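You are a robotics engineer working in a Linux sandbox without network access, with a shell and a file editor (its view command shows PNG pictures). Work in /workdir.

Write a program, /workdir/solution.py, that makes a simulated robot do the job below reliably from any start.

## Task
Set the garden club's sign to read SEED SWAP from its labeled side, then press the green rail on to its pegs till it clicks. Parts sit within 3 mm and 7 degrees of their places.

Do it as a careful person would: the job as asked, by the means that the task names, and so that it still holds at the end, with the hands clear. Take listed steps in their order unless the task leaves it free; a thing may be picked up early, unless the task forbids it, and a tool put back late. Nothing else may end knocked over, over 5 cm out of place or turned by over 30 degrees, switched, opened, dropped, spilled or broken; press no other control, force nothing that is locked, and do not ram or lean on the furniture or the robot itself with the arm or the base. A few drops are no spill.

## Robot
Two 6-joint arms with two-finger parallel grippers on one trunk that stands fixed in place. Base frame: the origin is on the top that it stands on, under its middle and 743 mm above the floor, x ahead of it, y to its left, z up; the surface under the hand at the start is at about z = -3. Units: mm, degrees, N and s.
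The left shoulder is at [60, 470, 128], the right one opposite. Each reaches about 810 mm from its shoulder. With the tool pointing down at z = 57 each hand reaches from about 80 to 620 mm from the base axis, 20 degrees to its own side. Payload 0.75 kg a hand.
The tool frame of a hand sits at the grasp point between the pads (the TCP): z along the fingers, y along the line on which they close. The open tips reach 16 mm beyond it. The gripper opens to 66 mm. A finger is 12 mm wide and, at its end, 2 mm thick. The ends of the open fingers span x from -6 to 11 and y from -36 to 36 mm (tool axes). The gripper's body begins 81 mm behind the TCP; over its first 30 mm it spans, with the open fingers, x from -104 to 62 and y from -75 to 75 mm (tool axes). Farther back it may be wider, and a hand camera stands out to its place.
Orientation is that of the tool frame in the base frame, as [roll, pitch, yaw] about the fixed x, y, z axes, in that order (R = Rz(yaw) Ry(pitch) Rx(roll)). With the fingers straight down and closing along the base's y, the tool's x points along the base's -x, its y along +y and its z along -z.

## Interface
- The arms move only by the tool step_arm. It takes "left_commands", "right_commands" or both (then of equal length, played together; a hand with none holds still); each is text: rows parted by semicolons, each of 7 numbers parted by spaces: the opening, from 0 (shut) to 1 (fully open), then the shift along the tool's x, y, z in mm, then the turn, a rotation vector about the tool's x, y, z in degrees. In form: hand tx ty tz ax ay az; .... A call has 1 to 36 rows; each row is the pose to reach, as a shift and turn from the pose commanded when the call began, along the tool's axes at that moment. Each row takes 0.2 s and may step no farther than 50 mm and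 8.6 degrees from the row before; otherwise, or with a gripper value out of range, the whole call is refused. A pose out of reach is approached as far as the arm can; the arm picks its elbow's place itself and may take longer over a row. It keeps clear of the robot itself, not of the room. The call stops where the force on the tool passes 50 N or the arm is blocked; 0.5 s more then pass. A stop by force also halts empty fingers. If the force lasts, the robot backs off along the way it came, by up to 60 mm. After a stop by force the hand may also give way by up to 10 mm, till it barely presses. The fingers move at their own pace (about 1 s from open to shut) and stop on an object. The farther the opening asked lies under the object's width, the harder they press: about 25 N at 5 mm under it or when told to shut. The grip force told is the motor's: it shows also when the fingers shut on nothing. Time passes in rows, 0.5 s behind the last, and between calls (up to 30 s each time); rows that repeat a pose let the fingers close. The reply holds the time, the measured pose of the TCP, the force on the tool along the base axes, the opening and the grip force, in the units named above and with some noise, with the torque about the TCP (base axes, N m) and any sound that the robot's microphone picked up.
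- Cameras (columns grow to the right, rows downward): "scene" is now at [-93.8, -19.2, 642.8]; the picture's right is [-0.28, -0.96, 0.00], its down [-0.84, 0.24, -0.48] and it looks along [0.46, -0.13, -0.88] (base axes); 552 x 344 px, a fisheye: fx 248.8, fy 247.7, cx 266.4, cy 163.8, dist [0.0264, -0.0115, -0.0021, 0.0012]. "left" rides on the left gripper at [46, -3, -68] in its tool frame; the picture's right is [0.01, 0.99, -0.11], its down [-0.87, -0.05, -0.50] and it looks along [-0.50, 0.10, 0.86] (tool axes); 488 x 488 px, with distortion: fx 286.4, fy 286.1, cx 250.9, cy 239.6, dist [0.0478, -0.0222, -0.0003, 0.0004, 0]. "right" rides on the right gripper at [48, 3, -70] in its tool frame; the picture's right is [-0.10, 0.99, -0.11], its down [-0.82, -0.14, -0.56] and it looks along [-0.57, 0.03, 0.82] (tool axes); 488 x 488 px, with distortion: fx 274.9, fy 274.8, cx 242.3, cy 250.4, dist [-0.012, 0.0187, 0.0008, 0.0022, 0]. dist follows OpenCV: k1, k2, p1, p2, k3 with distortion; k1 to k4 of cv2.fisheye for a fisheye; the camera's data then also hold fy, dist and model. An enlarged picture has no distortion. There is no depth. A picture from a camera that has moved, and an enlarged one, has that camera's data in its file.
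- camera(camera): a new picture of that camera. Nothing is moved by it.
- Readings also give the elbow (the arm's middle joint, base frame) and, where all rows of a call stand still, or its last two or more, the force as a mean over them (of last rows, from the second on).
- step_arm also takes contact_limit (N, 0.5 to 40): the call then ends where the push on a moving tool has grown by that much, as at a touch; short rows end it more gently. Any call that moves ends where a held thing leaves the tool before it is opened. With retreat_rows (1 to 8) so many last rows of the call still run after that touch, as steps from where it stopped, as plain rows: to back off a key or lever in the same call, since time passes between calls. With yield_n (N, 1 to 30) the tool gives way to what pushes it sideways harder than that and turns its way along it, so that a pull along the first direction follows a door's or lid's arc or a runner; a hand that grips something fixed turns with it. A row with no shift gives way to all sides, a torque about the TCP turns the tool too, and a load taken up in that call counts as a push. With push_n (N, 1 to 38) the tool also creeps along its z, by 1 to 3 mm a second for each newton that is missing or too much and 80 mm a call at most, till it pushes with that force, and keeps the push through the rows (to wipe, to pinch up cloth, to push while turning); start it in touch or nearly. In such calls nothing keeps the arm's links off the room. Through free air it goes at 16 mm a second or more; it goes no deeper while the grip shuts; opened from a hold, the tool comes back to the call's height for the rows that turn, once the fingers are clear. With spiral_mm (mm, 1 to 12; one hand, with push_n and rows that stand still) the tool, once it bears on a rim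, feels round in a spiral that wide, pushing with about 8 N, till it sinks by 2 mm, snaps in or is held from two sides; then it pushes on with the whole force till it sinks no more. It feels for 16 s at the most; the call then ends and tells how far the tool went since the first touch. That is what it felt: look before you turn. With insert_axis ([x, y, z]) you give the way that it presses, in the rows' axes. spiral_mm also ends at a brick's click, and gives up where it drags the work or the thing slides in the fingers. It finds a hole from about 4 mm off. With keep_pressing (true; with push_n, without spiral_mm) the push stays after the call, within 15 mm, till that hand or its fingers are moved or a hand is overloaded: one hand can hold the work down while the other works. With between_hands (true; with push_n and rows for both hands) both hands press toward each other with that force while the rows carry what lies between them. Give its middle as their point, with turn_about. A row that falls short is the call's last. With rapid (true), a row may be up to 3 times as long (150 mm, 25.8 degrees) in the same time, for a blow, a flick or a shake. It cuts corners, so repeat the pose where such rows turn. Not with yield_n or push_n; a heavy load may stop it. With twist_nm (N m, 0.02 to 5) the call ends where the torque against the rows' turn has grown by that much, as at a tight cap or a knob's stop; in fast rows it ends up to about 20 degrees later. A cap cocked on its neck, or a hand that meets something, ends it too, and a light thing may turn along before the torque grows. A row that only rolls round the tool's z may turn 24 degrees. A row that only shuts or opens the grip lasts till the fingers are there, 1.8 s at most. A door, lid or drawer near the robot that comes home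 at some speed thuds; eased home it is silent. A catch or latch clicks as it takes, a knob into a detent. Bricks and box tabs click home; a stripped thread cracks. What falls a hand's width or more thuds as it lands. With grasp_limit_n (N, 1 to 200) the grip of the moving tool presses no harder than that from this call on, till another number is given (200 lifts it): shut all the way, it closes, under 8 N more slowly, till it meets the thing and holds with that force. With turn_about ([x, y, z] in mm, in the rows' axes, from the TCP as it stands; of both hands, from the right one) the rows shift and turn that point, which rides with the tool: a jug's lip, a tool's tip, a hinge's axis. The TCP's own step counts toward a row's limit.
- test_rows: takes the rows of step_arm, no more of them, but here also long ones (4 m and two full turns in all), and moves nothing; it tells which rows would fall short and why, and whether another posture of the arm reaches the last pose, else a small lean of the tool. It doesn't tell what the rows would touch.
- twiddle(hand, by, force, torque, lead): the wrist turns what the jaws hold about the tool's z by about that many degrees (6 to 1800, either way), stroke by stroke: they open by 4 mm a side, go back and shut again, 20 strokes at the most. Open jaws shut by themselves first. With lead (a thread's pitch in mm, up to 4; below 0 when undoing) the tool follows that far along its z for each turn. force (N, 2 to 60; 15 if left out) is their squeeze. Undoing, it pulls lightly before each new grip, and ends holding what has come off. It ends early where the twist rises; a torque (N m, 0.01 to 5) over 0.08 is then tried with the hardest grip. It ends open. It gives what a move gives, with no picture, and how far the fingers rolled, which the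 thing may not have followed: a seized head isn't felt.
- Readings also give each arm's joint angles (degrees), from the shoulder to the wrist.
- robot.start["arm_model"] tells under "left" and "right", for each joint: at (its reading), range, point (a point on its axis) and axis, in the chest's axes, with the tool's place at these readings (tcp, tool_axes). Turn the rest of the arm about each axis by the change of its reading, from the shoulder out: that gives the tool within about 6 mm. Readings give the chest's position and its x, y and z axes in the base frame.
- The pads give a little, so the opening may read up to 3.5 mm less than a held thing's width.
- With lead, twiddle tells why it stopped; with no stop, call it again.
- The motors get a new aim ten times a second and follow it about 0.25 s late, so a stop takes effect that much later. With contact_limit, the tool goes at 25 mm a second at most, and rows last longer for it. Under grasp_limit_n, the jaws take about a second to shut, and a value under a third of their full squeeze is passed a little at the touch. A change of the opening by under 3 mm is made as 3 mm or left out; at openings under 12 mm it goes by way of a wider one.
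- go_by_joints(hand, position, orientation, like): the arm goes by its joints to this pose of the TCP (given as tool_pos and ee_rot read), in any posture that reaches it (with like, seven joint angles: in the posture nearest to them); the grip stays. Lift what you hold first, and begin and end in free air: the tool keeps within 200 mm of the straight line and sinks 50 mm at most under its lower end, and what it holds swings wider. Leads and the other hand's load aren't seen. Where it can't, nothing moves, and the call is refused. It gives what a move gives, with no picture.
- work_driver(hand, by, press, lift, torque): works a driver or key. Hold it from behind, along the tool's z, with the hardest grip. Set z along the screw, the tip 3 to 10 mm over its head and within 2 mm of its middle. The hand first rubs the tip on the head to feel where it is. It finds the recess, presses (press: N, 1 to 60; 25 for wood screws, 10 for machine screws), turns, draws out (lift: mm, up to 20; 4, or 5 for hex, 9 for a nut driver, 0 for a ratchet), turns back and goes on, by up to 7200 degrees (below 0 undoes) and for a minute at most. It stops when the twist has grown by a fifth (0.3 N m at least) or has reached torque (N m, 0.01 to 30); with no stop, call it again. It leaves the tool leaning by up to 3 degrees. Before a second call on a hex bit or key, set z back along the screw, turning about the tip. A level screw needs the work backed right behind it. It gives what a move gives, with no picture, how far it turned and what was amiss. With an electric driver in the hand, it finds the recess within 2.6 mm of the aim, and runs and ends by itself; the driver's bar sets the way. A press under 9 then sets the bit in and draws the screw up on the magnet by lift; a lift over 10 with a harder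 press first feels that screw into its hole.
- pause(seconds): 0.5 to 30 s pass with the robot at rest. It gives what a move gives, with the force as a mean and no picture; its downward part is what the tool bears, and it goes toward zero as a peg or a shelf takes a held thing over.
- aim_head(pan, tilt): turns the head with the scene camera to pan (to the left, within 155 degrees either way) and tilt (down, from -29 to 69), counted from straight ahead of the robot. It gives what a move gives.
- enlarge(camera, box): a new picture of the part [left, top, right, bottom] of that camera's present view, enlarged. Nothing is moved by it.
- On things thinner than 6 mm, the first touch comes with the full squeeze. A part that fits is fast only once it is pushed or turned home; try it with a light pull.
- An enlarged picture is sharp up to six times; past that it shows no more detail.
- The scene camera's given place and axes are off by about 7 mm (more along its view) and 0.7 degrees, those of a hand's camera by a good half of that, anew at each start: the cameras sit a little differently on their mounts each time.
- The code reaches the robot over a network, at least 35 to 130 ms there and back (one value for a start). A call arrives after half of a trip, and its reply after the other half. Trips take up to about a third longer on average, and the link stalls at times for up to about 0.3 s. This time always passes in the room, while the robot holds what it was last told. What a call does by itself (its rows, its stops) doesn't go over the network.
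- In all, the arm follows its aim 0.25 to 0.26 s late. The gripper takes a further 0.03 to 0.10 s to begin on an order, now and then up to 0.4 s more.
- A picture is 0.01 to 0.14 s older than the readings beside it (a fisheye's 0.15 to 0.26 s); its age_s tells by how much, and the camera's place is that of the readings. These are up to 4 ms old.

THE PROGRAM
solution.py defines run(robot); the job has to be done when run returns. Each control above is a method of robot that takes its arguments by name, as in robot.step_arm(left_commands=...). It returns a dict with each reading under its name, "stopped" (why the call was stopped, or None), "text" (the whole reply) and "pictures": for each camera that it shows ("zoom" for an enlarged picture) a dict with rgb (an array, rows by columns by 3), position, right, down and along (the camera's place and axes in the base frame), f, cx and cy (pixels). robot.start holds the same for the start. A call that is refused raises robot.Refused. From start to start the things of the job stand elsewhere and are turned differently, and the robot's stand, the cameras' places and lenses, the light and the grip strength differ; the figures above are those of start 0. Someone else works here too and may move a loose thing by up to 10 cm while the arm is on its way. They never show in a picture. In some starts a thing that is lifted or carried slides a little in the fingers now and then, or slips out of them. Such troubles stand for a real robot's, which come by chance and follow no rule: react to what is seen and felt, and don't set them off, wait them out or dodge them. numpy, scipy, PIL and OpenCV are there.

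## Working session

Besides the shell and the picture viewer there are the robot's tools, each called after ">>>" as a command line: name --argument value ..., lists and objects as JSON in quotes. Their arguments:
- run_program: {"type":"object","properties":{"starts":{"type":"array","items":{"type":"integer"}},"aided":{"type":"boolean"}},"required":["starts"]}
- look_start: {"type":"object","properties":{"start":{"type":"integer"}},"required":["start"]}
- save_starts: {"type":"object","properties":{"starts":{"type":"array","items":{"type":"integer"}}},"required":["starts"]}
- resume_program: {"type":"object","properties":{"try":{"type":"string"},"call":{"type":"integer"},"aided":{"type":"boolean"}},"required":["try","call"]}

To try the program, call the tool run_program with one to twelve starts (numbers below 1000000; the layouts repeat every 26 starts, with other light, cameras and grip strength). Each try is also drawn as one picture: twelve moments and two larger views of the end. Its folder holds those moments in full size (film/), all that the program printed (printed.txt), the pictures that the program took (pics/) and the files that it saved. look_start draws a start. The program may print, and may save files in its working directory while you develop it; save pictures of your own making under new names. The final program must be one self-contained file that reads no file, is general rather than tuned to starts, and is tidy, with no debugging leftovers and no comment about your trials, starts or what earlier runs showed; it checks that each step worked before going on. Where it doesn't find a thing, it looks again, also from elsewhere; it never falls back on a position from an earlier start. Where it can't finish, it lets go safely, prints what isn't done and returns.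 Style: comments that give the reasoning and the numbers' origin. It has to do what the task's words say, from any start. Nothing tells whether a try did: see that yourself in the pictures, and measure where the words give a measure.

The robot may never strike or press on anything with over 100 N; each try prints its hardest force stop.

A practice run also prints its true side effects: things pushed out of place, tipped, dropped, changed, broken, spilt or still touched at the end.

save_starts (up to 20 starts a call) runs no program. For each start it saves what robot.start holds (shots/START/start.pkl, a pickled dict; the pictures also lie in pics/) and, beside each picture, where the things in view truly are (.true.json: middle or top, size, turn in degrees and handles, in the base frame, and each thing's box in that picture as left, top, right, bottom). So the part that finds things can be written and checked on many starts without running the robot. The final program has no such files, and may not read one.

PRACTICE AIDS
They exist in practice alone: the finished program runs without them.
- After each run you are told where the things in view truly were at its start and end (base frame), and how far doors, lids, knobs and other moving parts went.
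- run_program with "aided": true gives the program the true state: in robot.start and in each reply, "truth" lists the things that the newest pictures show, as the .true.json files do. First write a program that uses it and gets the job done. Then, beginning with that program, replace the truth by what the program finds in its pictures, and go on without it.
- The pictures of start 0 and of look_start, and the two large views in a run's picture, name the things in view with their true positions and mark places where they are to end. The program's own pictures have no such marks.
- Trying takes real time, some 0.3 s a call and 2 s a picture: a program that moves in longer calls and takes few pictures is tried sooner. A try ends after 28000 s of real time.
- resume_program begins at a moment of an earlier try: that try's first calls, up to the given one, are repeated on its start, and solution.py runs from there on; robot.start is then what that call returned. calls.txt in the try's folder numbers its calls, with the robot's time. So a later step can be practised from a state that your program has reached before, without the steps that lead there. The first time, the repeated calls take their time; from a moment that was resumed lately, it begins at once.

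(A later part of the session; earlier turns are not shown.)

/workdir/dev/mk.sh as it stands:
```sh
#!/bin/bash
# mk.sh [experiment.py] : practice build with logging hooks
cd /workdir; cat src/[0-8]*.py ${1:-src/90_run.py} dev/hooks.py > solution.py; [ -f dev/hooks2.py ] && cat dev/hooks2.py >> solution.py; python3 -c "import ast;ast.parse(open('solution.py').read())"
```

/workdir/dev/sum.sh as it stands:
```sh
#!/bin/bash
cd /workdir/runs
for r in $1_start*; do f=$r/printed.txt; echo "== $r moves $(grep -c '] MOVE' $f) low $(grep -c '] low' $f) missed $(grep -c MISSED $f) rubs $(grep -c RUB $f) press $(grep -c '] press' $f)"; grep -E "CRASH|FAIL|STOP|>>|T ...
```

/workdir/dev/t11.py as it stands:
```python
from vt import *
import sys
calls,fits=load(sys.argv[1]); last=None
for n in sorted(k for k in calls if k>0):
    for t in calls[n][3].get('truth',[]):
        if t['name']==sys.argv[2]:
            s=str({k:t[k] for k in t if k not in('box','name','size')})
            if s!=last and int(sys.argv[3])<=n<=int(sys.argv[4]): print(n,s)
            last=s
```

>>> run_program --starts '[6,7,9,10,11,12,13,14]' --aided true

```text
start 6: the program ran to its end; ended at 119 s after 100 calls; force stops 0; side effects: none; picture: runs/015_start6/film.png
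truly, at the start (base frame, mm): sign stand middle [174.0, 27.0, 43.0], turned -84.0 degrees; letter p tile middle [343.0, -36.0, 36.0], turned -105.0 degrees; letter e tile middle [350.0, 290.0, 36.0], turned 76.0 degrees; letter s tile middle [283.0, -268.0, 36.0], turned -105.0 degrees; letter w tile middle [313.0, -152.0, 36.0], turned -105.0 degrees; letter d tile middle [298.0, -210.0, 36.0], turned 76.0 degrees; letter s tile middle [306.0, 115.0, 36.0], turned -104.0 degrees; letter a tile middle [321.0, 173.0, 36.0], turned 76.0 degrees; letter e tile middle [364.0, 348.0, 36.0], turned 76.0 degrees; top rail middle [495.0, 0.0, 3.0], turned -125.0 degrees; letter r tile middle [328.0, -94.0, 36.0], turned -104.0 degrees; letter holder middle [313.0, -152.0, 4.0], turned -104.0 degrees; letter b tile middle [335.0, 232.0, 36.0], turned -104.0 degrees; letter holder middle [335.0, 232.0, 4.0], turned -104.0 degrees
truly, at the end (base frame, mm): sign stand middle [174.0, 26.0, 43.0], turned -84.0 degrees; letter p tile middle [343.0, -36.0, 36.0], turned -105.0 degrees; letter e tile middle [350.0, 290.0, 36.0], turned 76.0 degrees; letter s tile middle [283.0, -268.0, 36.0], turned -105.0 degrees; letter w tile middle [313.0, -152.0, 36.0], turned -105.0 degrees; letter d tile middle [298.0, -210.0, 36.0], turned 76.0 degrees; letter s tile middle [306.0, 115.0, 36.0], turned -104.0 degrees; letter a tile middle [321.0, 173.0, 36.0], turned 76.0 degrees; letter e tile middle [364.0, 348.0, 36.0], turned 76.0 degrees; top rail middle [174.0, 26.0, 90.0], turned -84.0 degrees; letter b tile middle [335.0, 232.0, 36.0], turned -104.0 degrees; letter holder middle [335.0, 232.0, 4.0], turned -104.0 degrees; letter holder middle [313.0, -152.0, 4.0], turned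 -104.0 degrees
                                                                                                                                                                                                                                                                                                                                                                                                                                                                                                                                                                                                                                                                                                                                                                                                                                                                                                                                                                                                                                                                                                                                                                                                                                                                                                                                                                                                                                                                                                                                                                                                                                                                                                                                                                                                                                                                                                                                                                                                                                                                                                                                                                                                                                                                                                                                                                                                                                                                                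                                                                                                                  .

start 7: the program ran to its end; ended at 79 s after 73 calls; force stops 0; side effects: none; picture: runs/015_start7/film.png
truly, at the start (base frame, mm): sign stand middle [142.0, -88.0, 40.0], turned 91.0 degrees; letter p tile middle [293.0, -193.0, 34.0], turned -95.0 degrees; letter e tile middle [305.0, -86.0, 34.0], turned -95.0 degrees; letter s tile middle [294.0, 69.0, 34.0], turned 94.0 degrees; letter w tile middle [287.0, -247.0, 34.0], turned -95.0 degrees; letter d tile middle [289.0, 232.0, 34.0], turned 92.0 degrees; letter s tile middle [281.0, -301.0, 34.0], turned -99.0 degrees; letter a tile middle [292.0, 123.0, 34.0], turned 90.0 degrees; letter e tile middle [288.0, 286.0, 34.0], turned -90.0 degrees; top rail middle [389.0, -146.0, 3.0], turned -97.0 degrees; letter r tile middle [299.0, -140.0, 34.0], turned -97.0 degrees; letter holder middle [293.0, -193.0, 4.0], turned -97.0 degrees; letter b tile middle [291.0, 178.0, 34.0], turned -88.0 degrees; letter holder middle [291.0, 178.0, 4.0], turned -88.0 degrees
truly, at the end (base frame, mm): sign stand middle [142.0, -88.0, 40.0], turned 91.0 degrees; letter p tile middle [293.0, -193.0, 34.0], turned -95.0 degrees; letter e tile middle [305.0, -86.0, 34.0], turned -95.0 degrees; letter s tile middle [294.0, 69.0, 34.0], turned 94.0 degrees; letter w tile middle [287.0, -247.0, 34.0], turned -95.0 degrees; letter d tile middle [289.0, 232.0, 34.0], turned 92.0 degrees; letter s tile middle [281.0, -301.0, 34.0], turned -99.0 degrees; letter a tile middle [292.0, 123.0, 34.0], turned 90.0 degrees; letter e tile middle [288.0, 286.0, 34.0], turned -90.0 degrees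; top rail middle [142.0, -88.0, 82.0], turned -89.0 degrees; letter holder middle [293.0, -193.0, 4.0], turned -97.0 degrees; letter b tile middle [291.0, 178.0, 34.0], turned -88.0 degrees; letter holder middle [291.0, 178.0, 4.0], turned -88.0 degrees; letter r tile middle [299.0, -140.0, 34.0], turned -97.0 degrees
                                                                                                                                                                                                                                                                                                                                                                                                                                                                                                                                                                                                                                                                                                                                                                                                                                                                                                                                                                                                                                                                                                                                                                                                                                                                                                                                                                                                                                                                                                                                                                                                                                                                                                                                                                                                                                                                                                                                                                                                                                                                                                                                                               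                                                                                                                                                                                                                                                                                                                                                                                                                                   .

start 9: the program ran to its end; ended at 82 s after 65 calls; force stops 0; side effects: none; picture: runs/015_start9/film.png
truly, at the start (base frame, mm): sign stand middle [120.0, -22.0, 41.0], turned -82.0 degrees; letter p tile middle [242.0, 172.0, 35.0], turned -92.0 degrees; letter e tile middle [247.0, 344.0, 35.0], turned -92.0 degrees; letter s tile middle [282.0, -252.0, 35.0], turned -82.0 degrees; letter w tile middle [240.0, 115.0, 35.0], turned 88.0 degrees; letter d tile middle [268.0, -138.0, 35.0], turned -83.0 degrees; letter s tile middle [275.0, -195.0, 35.0], turned -83.0 degrees; letter a tile middle [245.0, 286.0, 35.0], turned -92.0 degrees; letter e tile middle [253.0, -25.0, 35.0], turned 97.0 degrees; top rail middle [323.0, 182.0, 3.0], turned -89.0 degrees; letter r tile middle [261.0, -81.0, 35.0], turned -83.0 degrees; letter holder middle [268.0, -138.0, 4.0], turned -83.0 degrees; letter b tile middle [244.0, 229.0, 35.0], turned -92.0 degrees; letter holder middle [244.0, 229.0, 4.0], turned -92.0 degrees
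truly, at the end (base frame, mm): sign stand middle [121.0, -22.0, 41.0], turned -82.0 degrees; letter p tile middle [242.0, 172.0, 35.0], turned -92.0 degrees; letter e tile middle [247.0, 344.0, 35.0], turned -92.0 degrees; letter s tile middle [282.0, -252.0, 35.0], turned -82.0 degrees; letter w tile middle [240.0, 115.0, 35.0], turned 88.0 degrees; letter d tile middle [268.0, -138.0, 35.0], turned -83.0 degrees; letter s tile middle [275.0, -195.0, 35.0], turned -83.0 degrees; letter a tile middle [245.0, 286.0, 35.0], turned -92.0 degrees; letter e tile middle [253.0, -25.0, 35.0], turned 97.0 degrees; top rail middle [121.0, -22.0, 86.0], turned -82.0 degrees; letter b tile middle [244.0, 229.0, 35.0], turned -92.0 degrees; letter holder middle [244.0, 229.0, 4.0], turned -92.0 degrees; letter holder middle [268.0, -138.0, 4.0], turned -83.0 degrees
                                                                                                                                                                                                                                                                                                                                                                                                                                                                                                                                                                                                                                                                                                                                                                                                                                                                                                                                                                                                                                                                                                                                                                                                                                                                                                                                                                                                                                                                                                                                                                                        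                                                                                                                                                                                                                                                                                                                                                                                                                                                                                                                                                                                                                                                                                                                                                                                                                                                                                                                                                                                                          .

start 10: the program ran to its end; ended at 73 s after 76 calls; force stops 0; side effects: none; picture: runs/015_start10/film.png
truly, at the start (base frame, mm): sign stand middle [146.0, 65.0, 40.0], turned -98.0 degrees; letter p tile middle [256.0, -174.0, 34.0], turned 90.0 degrees; letter e tile middle [252.0, -60.0, 34.0], turned -89.0 degrees; letter s tile middle [261.0, -288.0, 34.0], turned 95.0 degrees; letter w tile middle [321.0, 278.0, 34.0], turned 77.0 degrees; letter d tile middle [284.0, 111.0, 34.0], turned 78.0 degrees; letter s tile middle [259.0, -231.0, 34.0], turned -88.0 degrees; letter a tile middle [309.0, 222.0, 34.0], turned 78.0 degrees; letter e tile middle [271.0, 55.0, 34.0], turned 79.0 degrees; top rail middle [423.0, 142.0, 2.0], turned -107.0 degrees; letter b tile middle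 [296.0, 167.0, 34.0], turned -103.0 degrees; letter holder middle [296.0, 167.0, 3.0], turned -103.0 degrees; letter r tile middle [254.0, -117.0, 34.0], turned -88.0 degrees; letter holder middle [256.0, -174.0, 3.0], turned -88.0 degrees
truly, at the end (base frame, mm): sign stand middle [146.0, 65.0, 40.0], turned -98.0 degrees; letter p tile middle [256.0, -174.0, 34.0], turned 90.0 degrees; letter e tile middle [252.0, -60.0, 34.0], turned -89.0 degrees; letter s tile middle [261.0, -288.0, 34.0], turned 95.0 degrees; letter w tile middle [321.0, 278.0, 34.0], turned 77.0 degrees; letter d tile middle [284.0, 111.0, 34.0], turned 78.0 degrees; letter s tile middle [259.0, -231.0, 34.0], turned -88.0 degrees; letter a tile middle [309.0, 222.0, 34.0], turned 78.0 degrees; letter e tile middle [271.0, 55.0, 34.0], turned 79.0 degrees; top rail middle [146.0, 65.0, 85.0], turned -98.0 degrees; letter b tile middle [296.0, 167.0, 34.0], turned -103.0 degrees; letter holder middle [256.0, -174.0, 3.0], turned -88.0 degrees; letter holder middle [296.0, 167.0, 3.0], turned -103.0 degrees; letter r tile middle [254.0, -117.0, 34.0], turned -88.0 degrees
                                                                                                                                                                                                                                                                                                                                                                                                                                                                                                                                                                                                                                                                                                                                                                                                                                                                                                                                                                                                                                                                                                                                                                                                                                                                          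                                                                                                                                                                                                                                                                                                                                                                                                                                                                                                                                                                                                                                                                                                                                                                                                                                                                                                                                                                                                                                                                                                                                                                                                                                                                                                                        .

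start 11: the program ran to its end; ended at 76 s after 69 calls; force stops 0; side effects: none; picture: runs/015_start11/film.png
truly, at the start (base frame, mm): sign stand middle [162.0, -11.0, 38.0], turned 101.0 degrees; letter p tile middle [386.0, 362.0, 31.0], turned 70.0 degrees; letter e tile middle [339.0, -169.0, 31.0], turned 78.0 degrees; letter s tile middle [318.0, -275.0, 31.0], turned -102.0 degrees; letter w tile middle [368.0, 311.0, 31.0], turned -112.0 degrees; letter d tile middle [313.0, 157.0, 31.0], turned 71.0 degrees; letter s tile middle [359.0, -62.0, 31.0], turned -101.0 degrees; letter a tile middle [329.0, -222.0, 31.0], turned 79.0 degrees; letter e tile middle [331.0, 208.0, 31.0], turned -112.0 degrees; top rail middle [458.0, -94.0, 1.0], turned 86.0 degrees; letter r tile middle [349.0, -115.0, 31.0], turned -101.0 degrees; letter holder middle [339.0, -169.0, 2.0], turned -101.0 degrees; letter b tile middle [350.0, 260.0, 31.0], turned -110.0 degrees; letter holder middle [350.0, 260.0, 2.0], turned -110.0 degrees
truly, at the end (base frame, mm): sign stand middle [162.0, -11.0, 38.0], turned 101.0 degrees; letter p tile middle [386.0, 362.0, 31.0], turned 70.0 degrees; letter e tile middle [339.0, -169.0, 31.0], turned 78.0 degrees; letter s tile middle [318.0, -275.0, 31.0], turned -102.0 degrees; letter w tile middle [368.0, 311.0, 31.0], turned -112.0 degrees; letter d tile middle [313.0, 157.0, 31.0], turned 71.0 degrees; letter s tile middle [359.0, -62.0, 31.0], turned -101.0 degrees; letter a tile middle [329.0, -222.0, 31.0], turned 79.0 degrees; letter e tile middle [331.0, 208.0, 31.0], turned -112.0 degrees; top rail middle [162.0, -11.0, 80.0], turned 101.0 degrees; letter b tile middle [350.0, 260.0, 31.0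], turned -110.0 degrees; letter holder middle [350.0, 260.0, 2.0], turned -110.0 degrees; letter holder middle [339.0, -169.0, 2.0], turned -101.0 degrees
                                                                                                                                                                                                                                                                                                                                                                                                                                                                                                                                                                                                                                                                                                                                                                                                                                                                                                                                                                                                                                                                                                                                                                                                                                                                                                                                                                                                                                                                                                                                                                                                                                                                                                                                                                                                                                                                                                                                                                                                                                                                                                                                                                                                                                                                                                                                    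                                                                                                                                                                                                                                                              .

start 12: the program ran to its end; ended at 95 s after 73 calls; force stops 0; side effects: none; picture: runs/015_start12/film.png
truly, at the start (base frame, mm): sign stand middle [126.0, 105.0, 42.0], turned 91.0 degrees; letter p tile middle [265.0, 130.0, 35.0], turned -88.0 degrees; letter e tile middle [292.0, -72.0, 35.0], turned 89.0 degrees; letter s tile middle [260.0, 246.0, 35.0], turned 92.0 degrees; letter w tile middle [258.0, 304.0, 35.0], turned 92.0 degrees; letter d tile middle [267.0, 73.0, 35.0], turned -87.0 degrees; letter s tile middle [289.0, -246.0, 35.0], turned -91.0 degrees; letter a tile middle [290.0, -188.0, 35.0], turned -91.0 degrees; letter e tile middle [289.0, -304.0, 35.0], turned 87.0 degrees; top rail middle [406.0, 0.0, 3.0], turned -86.0 degrees; letter b tile middle [263.0, 188.0, 35.0], turned -88.0 degrees; letter r tile middle [291.0, -130.0, 35.0], turned -91.0 degrees; letter holder middle [263.0, 188.0, 4.0], turned -88.0 degrees; letter holder middle [290.0, -188.0, 4.0], turned -91.0 degrees
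truly, at the end (base frame, mm): sign stand middle [126.0, 106.0, 42.0], turned 91.0 degrees; letter p tile middle [265.0, 130.0, 35.0], turned -88.0 degrees; letter e tile middle [292.0, -72.0, 35.0], turned 89.0 degrees; letter s tile middle [260.0, 246.0, 35.0], turned 92.0 degrees; letter w tile middle [258.0, 304.0, 35.0], turned 92.0 degrees; letter d tile middle [267.0, 73.0, 35.0], turned -87.0 degrees; letter s tile middle [289.0, -246.0, 35.0], turned -91.0 degrees; letter a tile middle [290.0, -188.0, 35.0], turned -91.0 degrees; letter e tile middle [289.0, -304.0, 35.0], turned 87.0 degrees; top rail middle [126.0, 106.0, 87.0], turned -89.0 degrees; letter b tile middle [263.0, 188.0, 35.0], turned -88.0 degrees; letter holder middle [263.0, 188.0, 4.0], turned -88.0 degrees; letter holder middle [290.0, -188.0, 4.0], turned -91.0 degrees; letter r tile middle [291.0, -130.0, 35.0], turned -91.0 degrees
                                                                                                                                                                                                                                                                                                                                                                                                                                                                                                                                                                                                                                                                                                                                                                                                                                                                                                                                                                                                                                                                                                                                                                                                                                                                                                                                                                                                                                                                                                                          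                                                                                                                                                                                                                                                                                                                                                                                                                                                                                                                                                                                                                                                                                                                                                                                                                                                                                                                                                                                                                                                                        .

start 13: the program ran to its end; ended at 98 s after 80 calls; force stops 0; side effects: none; picture: runs/015_start13/film.png
truly, at the start (base frame, mm): sign stand middle [119.0, 33.0, 43.0], turned -84.0 degrees; letter p tile middle [257.0, -322.0, 36.0], turned 94.0 degrees; letter e tile middle [252.0, -263.0, 36.0], turned -86.0 degrees; letter s tile middle [240.0, 253.0, 36.0], turned -77.0 degrees; letter w tile middle [246.0, -204.0, 36.0], turned 94.0 degrees; letter d tile middle [278.0, 80.0, 36.0], turned -76.0 degrees; letter s tile middle [235.0, -86.0, 36.0], turned -85.0 degrees; letter a tile middle [227.0, 310.0, 36.0], turned -76.0 degrees; letter e tile middle [266.0, 137.0, 36.0], turned -76.0 degrees; top rail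 middle [446.0, -9.0, 3.0], turned -72.0 degrees; letter r tile middle [241.0, -145.0, 36.0], turned -85.0 degrees; letter b tile middle [253.0, 195.0, 36.0], turned -77.0 degrees; letter holder middle [253.0, 195.0, 4.0], turned -77.0 degrees; letter holder middle [246.0, -204.0, 4.0], turned -85.0 degrees
truly, at the end (base frame, mm): sign stand middle [119.0, 32.0, 43.0], turned -84.0 degrees; letter p tile middle [257.0, -322.0, 36.0], turned 94.0 degrees; letter e tile middle [252.0, -263.0, 36.0], turned -86.0 degrees; letter s tile middle [240.0, 253.0, 36.0], turned -77.0 degrees; letter w tile middle [246.0, -204.0, 36.0], turned 94.0 degrees; letter d tile middle [278.0, 80.0, 36.0], turned -76.0 degrees; letter s tile middle [235.0, -86.0, 36.0], turned -85.0 degrees; letter a tile middle [227.0, 310.0, 36.0], turned -76.0 degrees; letter e tile middle [266.0, 137.0, 36.0], turned -76.0 degrees; top rail middle [119.0, 32.0, 89.0], turned -84.0 degrees; letter b tile middle [253.0, 195.0, 36.0], turned -77.0 degrees; letter holder middle [246.0, -204.0, 4.0], turned -85.0 degrees; letter holder middle [253.0, 195.0, 4.0], turned -77.0 degrees; letter r tile middle [241.0, -145.0, 36.0], turned -85.0 degrees
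                                                                                                                                                                                                                                                                                                                                                                                                                                                                                                                                                                                                                                                                                                                                                                                                                                                                                                                                                                                                                                                                                                                                                                                                                                                                                                                                                                                                                                                                                                                                                                                                                                                                                                                                                                                                                                                                                                                                                                                                                                                                                                                                                                                                                                                                                                                                                                                                                                                                                                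                                                                                                  .

start 14: the program ran to its end; ended at 95 s after 84 calls; force stops 0; side effects: none; picture: runs/015_start14/film.png
truly, at the start (base frame, mm): sign stand middle [117.0, 37.0, 41.0], turned -90.0 degrees; letter p tile middle [262.0, 73.0, 35.0], turned -89.0 degrees; letter e tile middle [259.0, 230.0, 35.0], turned 91.0 degrees; letter s tile middle [280.0, -294.0, 35.0], turned -94.0 degrees; letter w tile middle [286.0, -190.0, 35.0], turned -94.0 degrees; letter d tile middle [261.0, 125.0, 35.0], turned 92.0 degrees; letter s tile middle [258.0, 282.0, 35.0], turned 92.0 degrees; letter a tile middle [283.0, -242.0, 35.0], turned 86.0 degrees; letter e tile middle [293.0, -85.0, 35.0], turned -94.0 degrees; top rail middle [381.0, -8.0, 6.0], turned 108.0 degrees; letter r tile middle [290.0, -138.0, 35.0], turned -94.0 degrees; letter holder middle [286.0, -190.0, 7.0], turned -94.0 degrees; letter b tile middle [260.0, 178.0, 35.0], turned -89.0 degrees; letter holder middle [260.0, 178.0, 7.0], turned -89.0 degrees
truly, at the end (base frame, mm): sign stand middle [118.0, 40.0, 41.0], turned -90.0 degrees; letter p tile middle [262.0, 73.0, 35.0], turned -89.0 degrees; letter e tile middle [259.0, 230.0, 35.0], turned 91.0 degrees; letter s tile middle [280.0, -294.0, 35.0], turned -94.0 degrees; letter w tile middle [286.0, -190.0, 35.0], turned -94.0 degrees; letter d tile middle [261.0, 125.0, 35.0], turned 92.0 degrees; letter s tile middle [258.0, 282.0, 35.0], turned 92.0 degrees; letter a tile middle [283.0, -242.0, 35.0], turned 86.0 degrees; letter e tile middle [293.0, -85.0, 35.0], turned -94.0 degrees; top rail middle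 [118.0, 40.0, 82.0], turned 90.0 degrees; letter b tile middle [260.0, 178.0, 35.0], turned -89.0 degrees; letter holder middle [286.0, -190.0, 7.0], turned -94.0 degrees; letter holder middle [260.0, 178.0, 7.0], turned -89.0 degrees; letter r tile middle [290.0, -138.0, 35.0], turned -94.0 degrees
                                                                                                                                                                                                                                                                                                                                                                                                                                                                                                                                                                                                                                                                                                                                                                                                                                                                                                                                                                                                                                                                                                                                                                                                                                                                                                                                                                                                                                                                                                                                                                                                                                                                                                                                                                                                                                                                                                                                                                                                                                                                                                                                                                                  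                                                                                                                                                                                                                                                                                                                                                                                                                .
```

```bash
cd /workdir; dev/sum.sh 015 150 6 | grep -v "stops so far"; for s in 6 7 12 14; do echo "== $s"; grep -E "\] rail \[|true x|RUB|final" runs/015_start$s/printed.txt | sed 's/ stand.*//' | awk '/true x/{sub(/^\[[0-9]+\] +/,""); print p" | "$0; p=""; next} {if(p)print p; p=$0} END{print p}' | cut -c1-170; done
```

```text
== 015_start10 moves 0 low 0 missed 0 rubs 0 press 10
  [69] >> heard: snap
The sign reads SEED SWAP and the rail has clicked home.
== 015_start11 moves 0 low 0 missed 0 rubs 0 press 13
  [62] >> heard: snap
The sign reads SEED SWAP and the rail has clicked home.
== 015_start12 moves 0 low 0 missed 0 rubs 1 press 10
  [66] >> heard: snap
The sign reads SEED SWAP and the rail has clicked home.
== 015_start13 moves 0 low 0 missed 0 rubs 3 press 8
  [73] >> heard: snap
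The sign reads SEED SWAP and the rail has clicked home.
== 015_start14 moves 0 low 0 missed 0 rubs 2 press 16
  [77] >> heard: snap
The sign reads SEED SWAP and the rail has clicked home.
== 015_start6 moves 0 low 0 missed 0 rubs 1 press 17
  [23] STOPPED stopped in row 6 (right hand): the held thing left the tool; the commanded pose is now the measured one
  [23] >> stopped in row 6 (right hand): the held thing left the tool; the commanded pose is now the measured one
Trying to put the rail on: the right arm was stopped: stopped in row 6 (right hand): the held thing left the tool; the commanded pose is now the measu
  [93] >> heard: snap
The sign reads SEED SWAP and the rail has clicked home.
== 015_start7 moves 0 low 0 missed 0 rubs 1 press 9
  [66] >> heard: snap
The sign reads SEED SWAP and the rail has clicked home.
== 015_start9 moves 0 low 0 missed 0 rubs 1 press 6
  [58] >> heard: snap
The sign reads SEED SWAP and the rail has clicked home.
== 6
[48] rail [[-5.0, 3.6, 36.8], [-5.0, 3.1, 37.1]] z 37.0 0.97 93 0.99 120 [4.2 13.4 -1.1] | true x -4.7 y 3.5 3.5 z 37.0 slope 0.4
[52] rail [[1.3, 0.2, 18.3], [1.3, 1.5, 19.1]] z 18.7 0.98 94 1.00 122 [0.2 2.6 -1.3] | true x 2.1 y 0.8 0.8 z 19.0 slope -0.1
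[56] rail [[-0.9, 0.6, 20.6], [-0.9, -0.1, 18.3]] z 19.4 0.94 90 0.99 122 [1.3 0.7 -3.1] | true x 0.0 y 0.0 0.0 z 19.0 slope 1.4
[60] rail [[-0.2, 1.2, 8.3], [-0.2, 0.0, 10.4]] z 9.4 0.97 93 0.98 115 [0.1 -1.6 -1.5] | true x 0.1 y 4.4 -2.4 z 9.0 slope 0.9
[60] RUB
[64] rail [[-0.7, 0.8, 6.2], [-0.7, -0.1, 5.0]] z 5.6 0.96 92 1.00 118 [2 5 -1.2] | true x -1.0 y 3.5 -3.3 z 5.0 slope 0.9
[68] rail [[-0.4, 0.5, -0.2], [-0.4, 0.3, 2.3]] z 1.1 0.99 95 1.00 118 [0.3 -2.2 -2.2] | true x 0.0 y 0.0 0.0 z 1.0 slope 1.4
[100] final rail [[-0.07 -0.13 -0.53] [-0.08 0.18 -0.53]] (np.float64(0.9864627285513361), np.float64(77.9305555555553)) (np.float64(0.9992410443230115), np.float64(107.9
== 7
[25] rail [[-3.0, -2.4, 46.6], [-3.0, -3.8, 49.5]] z 48.1 0.92 82 1.00 145 [0.7 3 -1.6] | true x 3.1 y 2.9 2.9 z 46.6 slope 1.8
[29] rail [[-1.0, -1.5, 18.5], [-1.0, -0.6, 21.5]] z 20.0 0.95 83 1.00 145 [0.4 1.8 -1.8] | true x 1.0 y -1.5 5.4 z 19.6 slope 0.3
[33] rail [[-0.8, 0.3, 18.7], [-0.8, -0.2, 21.4]] z 20.1 0.95 84 1.00 144 [0.1 1.1 -2] | true x 0.0 y 1.0 1.0 z 19.6 slope -0.2
[37] rail [[-2.4, 0.4, 8.6], [-2.4, -0.1, 11.3]] z 10.0 1.00 86 0.99 139 [-1.2 -2.2 3.8] | true x 2.0 y 1.0 1.0 z 10.6 slope -0.2
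[37] RUB
[41] rail [[0.4, 0.9, 1.2], [0.3, -0.6, 7.4]] z 4.3 0.97 84 1.00 137 [1.1 9.3 -1.4] | true x -1.0 y 1.0 1.0 z 4.6 slope 2.3
[45] rail [[0.4, 0.7, -2.4], [0.3, -0.6, 6.0]] z 1.8 0.97 85 0.99 136 [-0.2 -1 -0.6] | true x -1.0 y 1.0 1.0 z 2.6 slope 2.8
[49] rail [[-0.6, 0.8, -1.8], [-0.6, -0.3, 0.9]] z -0.4 1.00 87 0.99 136 [1.3 4.4 4.2] | true x 0.0 y -0.0 0.0 z -0.4 slope -0.2
[73] final rail [[0.02 0.3 -0.42] [0.02 -0.16 -0.42]] (np.float64(1.0), np.float64(77.0000000000002)) (np.float64(1.0), np.float64(122.99999999999963))
== 12
[25] rail [[2.6, -1.2, 38.6], [2.6, -0.9, 40.5]] z 39.6 0.93 91 0.94 109 [-0.2 -0.2 -2.8] | true x -2.0 y 1.0 1.0 z 39.8 slope 1.2
[29] rail [[0.5, -0.6, 20.3], [0.5, 0.1, 21.6]] z 21.0 0.95 92 0.96 112 [0.2 0.6 -1.2] | true x 0.0 y -0.0 0.0 z 20.8 slope 0.7
[33] rail [[0.0, -0.4, 3.2], [-0.1, -0.1, 11.7]] z 7.5 0.99 95 0.99 110 [-1.1 -0.9 -1.6] | true x 0.0 y -0.0 0.0 z 6.8 slope 4.7
[37] rail [[-0.1, -0.0, -1.1], [-0.2, -0.8, 10.1]] z 4.5 0.98 95 0.95 105 [-0.1 -0.6 -0.6] | true x 1.0 y 1.0 1.0 z 4.8 slope 4.2
[41] rail [[-0.5, -0.4, -0.7], [-0.6, 0.6, 6.9]] z 3.1 0.99 96 1.00 109 [-2.7 -10.9 -3.7] | true x 1.0 y -0.0 -0.0 z 2.8 slope 3.7
[41] RUB
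[45] rail [[0.0, -0.2, -0.1], [0.0, 0.7, -0.1]] z -0.1 0.98 95 1.00 109 [-0.1 2 0.9] | true x -1.0 y 0.0 0.0 z -0.2 slope -0.3
[73] final rail [[0.01 -0.54 -0.69] [0.01 0.24 -0.69]] (np.float64(0.9871794871794872), np.float64(77.00000000000003)) (np.float64(0.989247311827957), np.float64(92.00000
== 14
[25] rail [[-5.2, -6.3, 37.7], [-5.2, -1.4, 42.6]] z 40.1 0.88 91 1.00 135 [-1.3 -4.5 -4.5] | true x -5.0 y -7.4 -0.6 z 40.2 slope 3.6
[29] rail [[2.0, 1.5, 16.3], [2.0, 1.5, 18.3]] z 17.3 0.92 94 1.00 134 [0.2 2.9 -1.9] | true x 2.0 y 1.0 1.0 z 17.2 slope 2.1
[33] rail [[0.3, 2.1, 17.5], [0.3, -0.5, 17.1]] z 17.3 0.89 91 1.00 132 [-0.1 -4.9 -3.2] | true x 0.0 y 0.0 0.0 z 17.2 slope 0.6
[37] rail [[0.3, 1.0, 18.1], [0.3, 1.2, 16.3]] z 17.2 0.94 97 0.99 133 [-0.3 -2.8 -3.7] | true x 0.0 y 0.0 0.0 z 17.2 slope 0.6
[41] rail [[0.7, 0.5, 6.2], [0.7, 1.4, 10.6]] z 8.4 0.98 100 1.00 129 [-1.2 -7.5 -3.3] | true x 0.0 y 0.0 0.0 z 9.2 slope 3.1
[41] RUB
[45] rail [[0.3, -0.4, 1.3], [0.3, 0.0, 3.3]] z 2.3 1.00 104 1.00 132 [1.1 11 0.9] | true x -0.0 y -1.0 -1.0 z 2.2 slope 1.6
[49] rail [[0.9, -0.7, 1.8], [0.9, 0.1, 3.0]] z 2.4 0.99 101 1.00 132 [1 -2.9 0.1] | true x -1.0 y 0.0 0.0 z 2.2 slope 1.6
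[49] RUB
[53] rail [[0.1, 0.3, 0.3], [0.1, -0.5, -0.2]] z 0.0 0.99 100 0.98 122 [1.6 15.7 6.6] | true x -0.0 y -1.0 -1.0 z 0.2 slope 0.1
[84] final rail [[0.05 -0.41 -0.38] [0.05 0.34 -0.38]] (np.float64(0.9878048780487806), np.float64(81.00000000000048)) (np.float64(1.0), np.float64(110.00000000000034))
```

```bash
cd /workdir/dev; python3 t11.py 015_start6 "top rail" 15 45 | cut -c1-200; sed -n 18,26p ../runs/015_start6/calls.txt | cut -c1-220; grep -h "] press" ../runs/015_start6/printed.txt | tail -4;  ./mk.sh
```

```text
22 {'centre': [493.0, 3.0, 3.0], 'yaw': -125.0, 'tilt': 1, 'foot_top_z': [-7.0, 13.0]}
23 {'centre': [492.0, 2.0, 3.0], 'yaw': -125.0, 'tilt': 0, 'foot_top_z': [-7.0, 12.0]}
41 {'centre': [493.0, 1.0, 3.0], 'yaw': -125.0, 'tilt': 0, 'foot_top_z': [-7.0, 13.0]}
42 {'centre': [494.0, 1.0, 44.0], 'yaw': -125.0, 'tilt': 0, 'foot_top_z': [34.0, 55.0]}
43 {'centre': [493.0, 2.0, 139.0], 'yaw': -126.0, 'tilt': 0, 'foot_top_z': [129.0, 149.0]}
44 {'centre': [177.0, 32.0, 128.0], 'yaw': -84.0, 'tilt': 0, 'foot_top_z': [118.0, 138.0]}
18 19.9 s step_arm
19 19.9 s enlarge
20 21.2 s step_arm
21 21.3 s enlarge
22 23.3 s step_arm
23 25.5 s step_arm
24 26.2 s step_arm
25 27.8 s step_arm
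26 29.6 s step_arm
[90] press 32 [0.5 2.5 24.6] [1.46 2.75 0.33 2.66 -0.66 -0.02]
[91] press 34 [0.6 1.2 23.1] [1.54 3.08 0.35 2.76 -0.68 -0.01]
[92] press 36 [0.3 2.2 27.1] [1.58 3.23 0.1 3.05 -0.75 -0.02]
[93] press 38 [-1 -5.9 24] [1.47 2.77 -0.96 2.95 -0.73 -0.02]
```

>>> run_program --starts '[6,7,12,13,14,15]' --aided true

```text
start 6: the program ran to its end; ended at 492 s after 414 calls; force stops 0; side effects: none; picture: runs/016_start6/film.png
truly, at the start (base frame, mm): sign stand middle [174.0, 27.0, 43.0], turned -84.0 degrees; letter p tile middle [343.0, -36.0, 36.0], turned -105.0 degrees; letter e tile middle [350.0, 290.0, 36.0], turned 76.0 degrees; letter s tile middle [283.0, -268.0, 36.0], turned -105.0 degrees; letter w tile middle [313.0, -152.0, 36.0], turned -105.0 degrees; letter d tile middle [298.0, -210.0, 36.0], turned 76.0 degrees; letter s tile middle [306.0, 115.0, 36.0], turned -104.0 degrees; letter a tile middle [321.0, 173.0, 36.0], turned 76.0 degrees; letter e tile middle [364.0, 348.0, 36.0], turned 76.0 degrees; top rail middle [495.0, 0.0, 3.0], turned -125.0 degrees; letter r tile middle [328.0, -94.0, 36.0], turned -104.0 degrees; letter holder middle [313.0, -152.0, 4.0], turned -104.0 degrees; letter b tile middle [335.0, 232.0, 36.0], turned -104.0 degrees; letter holder middle [335.0, 232.0, 4.0], turned -104.0 degrees
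truly, at the end (base frame, mm): sign stand middle [174.0, 27.0, 43.0], turned -84.0 degrees; letter p tile middle [191.0, -142.0, 45.0], turned -84.0 degrees; letter e tile middle [166.0, 106.0, 45.0], turned -84.0 degrees; letter s tile middle [178.0, -8.0, 45.0], turned -84.0 degrees; letter w tile middle [182.0, -53.0, 45.0], turned -84.0 degrees; letter d tile middle [171.0, 62.0, 45.0], turned -84.0 degrees; letter s tile middle [158.0, 196.0, 45.0], turned -84.0 degrees; letter a tile middle [187.0, -97.0, 45.0], turned -84.0 degrees; letter e tile middle [162.0, 151.0, 45.0], turned -84.0 degrees; top rail middle [497.0, 1.0, 3.0], turned -125.0 degrees; letter b tile middle [334.0, 233.0, 36.0], turned -104.0 degrees; letter holder middle [334.0, 233.0, 4.0], turned -104.0 degrees; letter holder middle [312.0, -153.0, 4.0], turned -105.0 degrees
                                                                                                                                                                                                                                                                                                                                                                                                                                                                                                                                                                                                                                                                                                                                                                                                                                                                                                                                                                                                                                                                                                                                                                                                                                                                                                                                                                                                                                                                                                                                                                                          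                                                                                                                                                                                                                                                                                                                                                                                                                                                                                                                                                                                                                                                                                                                                                                                                                                                                                                                                                                                                        .

start 7: the program ran to its end; ended at 700 s after 506 calls; force stops 1, the hardest at 50 N; side effects: none; picture: runs/016_start7/film.png
truly, at the start (base frame, mm): sign stand middle [142.0, -88.0, 40.0], turned 91.0 degrees; letter p tile middle [293.0, -193.0, 34.0], turned -95.0 degrees; letter e tile middle [305.0, -86.0, 34.0], turned -95.0 degrees; letter s tile middle [294.0, 69.0, 34.0], turned 94.0 degrees; letter w tile middle [287.0, -247.0, 34.0], turned -95.0 degrees; letter d tile middle [289.0, 232.0, 34.0], turned 92.0 degrees; letter s tile middle [281.0, -301.0, 34.0], turned -99.0 degrees; letter a tile middle [292.0, 123.0, 34.0], turned 90.0 degrees; letter e tile middle [288.0, 286.0, 34.0], turned -90.0 degrees; top rail middle [389.0, -146.0, 3.0], turned -97.0 degrees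; letter r tile middle [299.0, -140.0, 34.0], turned -97.0 degrees; letter holder middle [293.0, -193.0, 4.0], turned -97.0 degrees; letter b tile middle [291.0, 178.0, 34.0], turned -88.0 degrees; letter holder middle [291.0, 178.0, 4.0], turned -88.0 degrees
truly, at the end (base frame, mm): sign stand middle [142.0, -88.0, 40.0], turned 91.0 degrees; letter p tile middle [293.0, -193.0, 34.0], turned -95.0 degrees; letter e tile middle [305.0, -86.0, 34.0], turned -95.0 degrees; letter s tile middle [294.0, 69.0, 34.0], turned 94.0 degrees; letter w tile middle [287.0, -247.0, 34.0], turned -95.0 degrees; letter d tile middle [142.0, -120.0, 41.0], turned 91.0 degrees; letter s tile middle [281.0, -301.0, 34.0], turned -99.0 degrees; letter a tile middle [292.0, 124.0, 34.0], turned 90.0 degrees; letter e tile middle [144.0, -174.0, 41.0], turned 91.0 degrees; top rail middle [389.0, -146.0, 3.0], turned -97.0 degrees; letter holder middle [293.0, -193.0, 4.0], turned -97.0 degrees; letter b tile middle [291.0, 178.0, 34.0], turned -88.0 degrees; letter holder middle [291.0, 178.0, 4.0], turned -88.0 degrees; letter r tile middle [299.0, -140.0, 34.0], turned -97.0 degrees
                                                                                                                                                                                                                                                                                                                                                                                                                                                                                                                                                                                                                                                                                                                                                                                                                                                                                                                                                                                                                                                                                                                                                                                                                                                   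                                                                                                                                                                                                                                                                                                                                                                                                                                                                                                                                                                                                                                                                                                                                                                                                                                                                                                                                                                                                                                                                                                                                                                                                                                                                                                                                               .

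start 12: the program ran to its end; ended at 573 s after 406 calls; force stops 0; side effects: none; picture: runs/016_start12/film.png
truly, at the start (base frame, mm): sign stand middle [126.0, 105.0, 42.0], turned 91.0 degrees; letter p tile middle [265.0, 130.0, 35.0], turned -88.0 degrees; letter e tile middle [292.0, -72.0, 35.0], turned 89.0 degrees; letter s tile middle [260.0, 246.0, 35.0], turned 92.0 degrees; letter w tile middle [258.0, 304.0, 35.0], turned 92.0 degrees; letter d tile middle [267.0, 73.0, 35.0], turned -87.0 degrees; letter s tile middle [289.0, -246.0, 35.0], turned -91.0 degrees; letter a tile middle [290.0, -188.0, 35.0], turned -91.0 degrees; letter e tile middle [289.0, -304.0, 35.0], turned 87.0 degrees; top rail middle [406.0, 0.0, 3.0], turned -86.0 degrees; letter b tile middle [263.0, 188.0, 35.0], turned -88.0 degrees; letter r tile middle [291.0, -130.0, 35.0], turned -91.0 degrees; letter holder middle [263.0, 188.0, 4.0], turned -88.0 degrees; letter holder middle [290.0, -188.0, 4.0], turned -91.0 degrees
truly, at the end (base frame, mm): sign stand middle [126.0, 106.0, 42.0], turned 91.0 degrees; letter p tile middle [123.0, 270.0, 43.0], turned 91.0 degrees; letter e tile middle [128.0, -14.0, 43.0], turned 91.0 degrees; letter s tile middle [126.0, 140.0, 43.0], turned 91.0 degrees; letter w tile middle [124.0, 184.0, 43.0], turned 91.0 degrees; letter d tile middle [127.0, 72.0, 43.0], turned 91.0 degrees; letter s tile middle [129.0, -58.0, 43.0], turned 91.0 degrees; letter a tile middle [124.0, 227.0, 43.0], turned 91.0 degrees; letter e tile middle [128.0, 29.0, 43.0], turned 91.0 degrees; top rail middle [126.0, 106.0, 87.0], turned -89.0 degrees; letter b tile middle [262.0, 188.0, 35.0], turned -88.0 degrees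; letter holder middle [262.0, 188.0, 4.0], turned -88.0 degrees; letter holder middle [290.0, -189.0, 4.0], turned -91.0 degrees; letter r tile middle [291.0, -131.0, 35.0], turned -91.0 degrees
                                                                                                                                                                                                                                                                                                                                                                                                                                                                                                                                                                                                                                                                                                                                                                                                                                                                                                                                                                                                                                                                                                                                                                                                                                                                                                                                                                                                                                                                                                                                                                                                                                                                                                                                                                                                                                                                                                                                                                                                                                                                                                                                                                                                                                                                                            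                                                                                                                                                                                                                                                                                                      .

start 13: the program ran to its end; ended at 457 s after 368 calls; force stops 0; side effects: none; picture: runs/016_start13/film.png
truly, at the start (base frame, mm): sign stand middle [119.0, 33.0, 43.0], turned -84.0 degrees; letter p tile middle [257.0, -322.0, 36.0], turned 94.0 degrees; letter e tile middle [252.0, -263.0, 36.0], turned -86.0 degrees; letter s tile middle [240.0, 253.0, 36.0], turned -77.0 degrees; letter w tile middle [246.0, -204.0, 36.0], turned 94.0 degrees; letter d tile middle [278.0, 80.0, 36.0], turned -76.0 degrees; letter s tile middle [235.0, -86.0, 36.0], turned -85.0 degrees; letter a tile middle [227.0, 310.0, 36.0], turned -76.0 degrees; letter e tile middle [266.0, 137.0, 36.0], turned -76.0 degrees; top rail middle [446.0, -9.0, 3.0], turned -72.0 degrees; letter r tile middle [241.0, -145.0, 36.0], turned -85.0 degrees; letter b tile middle [253.0, 195.0, 36.0], turned -77.0 degrees; letter holder middle [253.0, 195.0, 4.0], turned -77.0 degrees; letter holder middle [246.0, -204.0, 4.0], turned -85.0 degrees
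truly, at the end (base frame, mm): sign stand middle [119.0, 33.0, 43.0], turned -84.0 degrees; letter p tile middle [135.0, -133.0, 45.0], turned -84.0 degrees; letter e tile middle [111.0, 111.0, 45.0], turned -84.0 degrees; letter s tile middle [102.0, 200.0, 45.0], turned -85.0 degrees; letter w tile middle [126.0, -46.0, 45.0], turned -84.0 degrees; letter d tile middle [115.0, 68.0, 45.0], turned -84.0 degrees; letter s tile middle [122.0, -2.0, 45.0], turned -85.0 degrees; letter a tile middle [131.0, -90.0, 45.0], turned -84.0 degrees; letter e tile middle [106.0, 156.0, 45.0], turned -84.0 degrees; top rail middle [119.0, 33.0, 89.0], turned -84.0 degrees; letter b tile middle [253.0, 195.0, 36.0], turned -78.0 degrees; letter holder middle [246.0, -205.0, 4.0], turned -85.0 degrees; letter holder middle [253.0, 196.0, 4.0], turned -78.0 degrees; letter r tile middle [241.0, -146.0, 36.0], turned -85.0 degrees
                                                                                                                                                                                                                                                                                                                                                                                                                                                                                                                                                                                                                                                                                                                                                                                                                                                                                                                                                                                                                                                                                                                                                                                                                                                                                                                                                                                                                                                                                                                          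                                                                                                                                                                                                                                                                                                                                                                                                                                                                                                                                                                                                                                                                                                                                                                                                                                                                                                                                                                                                                                                                        .

start 14: the program ran to its end; ended at 476 s after 360 calls; force stops 0; side effects: none; picture: runs/016_start14/film.png
truly, at the start (base frame, mm): sign stand middle [117.0, 37.0, 41.0], turned -90.0 degrees; letter p tile middle [262.0, 73.0, 35.0], turned -89.0 degrees; letter e tile middle [259.0, 230.0, 35.0], turned 91.0 degrees; letter s tile middle [280.0, -294.0, 35.0], turned -94.0 degrees; letter w tile middle [286.0, -190.0, 35.0], turned -94.0 degrees; letter d tile middle [261.0, 125.0, 35.0], turned 92.0 degrees; letter s tile middle [258.0, 282.0, 35.0], turned 92.0 degrees; letter a tile middle [283.0, -242.0, 35.0], turned 86.0 degrees; letter e tile middle [293.0, -85.0, 35.0], turned -94.0 degrees; top rail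 middle [381.0, -8.0, 6.0], turned 108.0 degrees; letter r tile middle [290.0, -138.0, 35.0], turned -94.0 degrees; letter holder middle [286.0, -190.0, 7.0], turned -94.0 degrees; letter b tile middle [260.0, 178.0, 35.0], turned -89.0 degrees; letter holder middle [260.0, 178.0, 7.0], turned -89.0 degrees
truly, at the end (base frame, mm): sign stand middle [117.0, 38.0, 41.0], turned -90.0 degrees; letter p tile middle [118.0, -111.0, 43.0], turned -90.0 degrees; letter e tile middle [116.0, 148.0, 43.0], turned -90.0 degrees; letter s tile middle [117.0, 7.0, 43.0], turned -90.0 degrees; letter w tile middle [118.0, -32.0, 43.0], turned -90.0 degrees; letter d tile middle [117.0, 69.0, 43.0], turned -90.0 degrees; letter s tile middle [116.0, 187.0, 43.0], turned -90.0 degrees; letter a tile middle [118.0, -72.0, 43.0], turned -90.0 degrees; letter e tile middle [117.0, 108.0, 43.0], turned -90.0 degrees; top rail middle [117.0, 38.0, 82.0], turned 90.0 degrees; letter b tile middle [260.0, 178.0, 35.0], turned -89.0 degrees; letter holder middle [285.0, -191.0, 7.0], turned -94.0 degrees; letter holder middle [260.0, 178.0, 7.0], turned -89.0 degrees; letter r tile middle [289.0, -139.0, 35.0], turned -94.0 degrees
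                                                                                                                                                                                                                                                                                                                                                                                                                                                                                                                                                                                                                                                                                                                                                                                                                                                                                                                                                                                                                                                                                                                                                                                                                                                                                                                                                                                                                                                                                                                                                                                                                                                                                                                                                                                                                                                                                                                                                                                                                                                                                                                                                                                                                                                                                                                                                                                                                                                                                                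                                                                                                  .

start 15: the program ran to its end; ended at 505 s after 400 calls; force stops 0; side effects: none; picture: runs/016_start15/film.png
truly, at the start (base frame, mm): sign stand middle [190.0, -36.0, 45.0], turned -93.0 degrees; letter p tile middle [302.0, 85.0, 38.0], turned -91.0 degrees; letter e tile middle [324.0, -273.0, 38.0], turned -94.0 degrees; letter s tile middle [305.0, 144.0, 38.0], turned 87.0 degrees; letter w tile middle [331.0, -33.0, 38.0], turned 86.0 degrees; letter d tile middle [326.0, -213.0, 38.0], turned 88.0 degrees; letter s tile middle [312.0, 264.0, 38.0], turned -91.0 degrees; letter a tile middle [328.0, -153.0, 38.0], turned 88.0 degrees; letter e tile middle [315.0, 324.0, 38.0], turned -91.0 degrees; top rail middle [446.0, 26.0, 5.0], turned -75.0 degrees; letter r tile middle [329.0, -93.0, 38.0], turned -92.0 degrees; letter holder middle [328.0, -153.0, 6.0], turned -92.0 degrees; letter b tile middle [308.0, 204.0, 38.0], turned -93.0 degrees; letter holder middle [308.0, 204.0, 6.0], turned -93.0 degrees
truly, at the end (base frame, mm): sign stand middle [191.0, -37.0, 45.0], turned -93.0 degrees; letter p tile middle [181.0, -207.0, 46.0], turned -93.0 degrees; letter e tile middle [195.0, 44.0, 46.0], turned -93.0 degrees; letter s tile middle [189.0, -73.0, 46.0], turned -93.0 degrees; letter w tile middle [186.0, -117.0, 46.0], turned -93.0 degrees; letter d tile middle [192.0, -1.0, 46.0], turned -93.0 degrees; letter s tile middle [200.0, 134.0, 46.0], turned -93.0 degrees; letter a tile middle [184.0, -162.0, 46.0], turned -93.0 degrees; letter e tile middle [198.0, 88.0, 46.0], turned -93.0 degrees; top rail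 middle [191.0, -37.0, 92.0], turned -93.0 degrees; letter b tile middle [308.0, 206.0, 38.0], turned -93.0 degrees; letter holder middle [308.0, 206.0, 6.0], turned -93.0 degrees; letter holder middle [327.0, -154.0, 6.0], turned -92.0 degrees
                                                                                                                                                                                                                                                                                                                                                                                                                                                                                                                                                                                                                                                                                                                                                                                                                                                                                                                                                                                                                                                                                                                                                                                                                                                                                                                                                                                                                                                                                                                                                                                                                                                                                                                                                                                                                                                                                                                                                                                                                                                                                                                                                                                                                                           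                                                                                                                                                                                                                                                                                                                                                       .
```

```bash
cd /workdir; dev/sum.sh 016 170 30 | grep -v "stops so far"
```

```text
== 016_start12 moves 9 low 20 missed 0 rubs 6 press 10
[294] SLID 0.59 0.95 [0.82 0.04 4.77 0.02 -1.23 0.17]
  [399] >> heard: snap
The sign reads SEED SWAP and the rail has clicked home.
== 016_start13 moves 9 low 20 missed 0 rubs 2 press 8
  [361] >> heard: snap
The sign reads SEED SWAP and the rail has clicked home.
== 016_start14 moves 8 low 19 missed 0 rubs 4 press 15
[63] SLID 0.49 0.90 [1 -0.18 7.24 -0.28 -2.79 -0.18]
[204] SLID 0.71 0.91 [0.55 -0.31 2.86 -0.45 -1.53 -0.37]
  [353] >> heard: snap
The sign reads SEED SWAP and the rail has clicked home.
== 016_start15 moves 9 low 23 missed 0 rubs 2 press 15
  [393] >> heard: snap
The sign reads SEED SWAP and the rail has clicked home.
== 016_start6 moves 8 low 20 missed 0 rubs 1 press 0
[107] SLID 0.63 0.98 [0.43 -0.09 2.85 -0.03 -0.37 -0.21]
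[144] SLID 0.76 0.92 [0.66 -0 2.48 0.11 -0.99 0.02]
[209] SLID 0.79 0.92 [-0.04 -0.05 -0.04 -0.06 -0.2 -0.08]
[212] SLID 0.78 0.94 [0.67 0.11 -1.97 -0 -1.15 0.15]
[266] SLID 0.59 0.91 [1.33 -0.05 4.03 0.03 -1.32 -0.03]
[309] LOOK FAILED the right hand's camera doesn't find the stand where it was [0.95, 0.94, 0.94, 0.94, 0.95, 0.94, 0.95, 0.95, 0.93, 0.94, 0.94, 0.95, 0.94, 0.62, 0.95, 0
Trying to put the rail on: the right hand's camera doesn't find the stand where it was
Trying to put the rail on: the scene camera doesn't find the stand and the holder
Trying to put the rail on: the scene camera doesn't find the stand and the holder
Trying to put the rail on: the scene camera doesn't find the stand and the holder and the holder
Trying to put the rail on: the scene camera doesn't find the stand and the holder and the holder
Trying to put the rail on: the scene camera doesn't find the stand and the holder and the holder
[406] TRUTH MOVED top rail [495 0 3 -125.] [496 1 12 -125.]
[408] TRUTH MOVED top rail [496 1 12 -125.] [496 1 6 -126.]
Not done: put the rail on, press the rail home
== 016_start7 moves 5 low 54 missed 14 rubs 14 press 0
[70] TRUTH TILTED letter d tile [141.0, -22.0, 101.0] 9
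  [85] STOPPED stopped in row 9 (left hand): the force on the tool passed its limit at 50 N (the readings are from after the stop); the commanded pose is now the measured
  [85] >> stopped in row 9 (left hand): the force on the tool passed its limit at 50 N (the readings are from after the stop); the commanded pose is now the measured one
Trying to set the tiles: the left arm was stopped: stopped in row 9 (left hand): the force on the tool passed its limit at 50 N (the readings are from after the stop); th
[101] TRUTH TILTED letter d tile [287.0, 287.0, 49.0] 19
[106] LOOK FAILED the left hand's camera doesn't find the holder where it was [0.5, 0.48, 0.5]
Trying to set the tiles: the left hand's camera doesn't find the holder where it was
[121] LOOK FAILED the left hand's camera doesn't find the holder where it was [0.49, 0.5, 0.5]
Trying to set the tiles: the left hand's camera doesn't find the holder where it was
[131] SLID 0.24 0.78 [5.57 0.3 3.96 0.08 -8.63 0.24]
```

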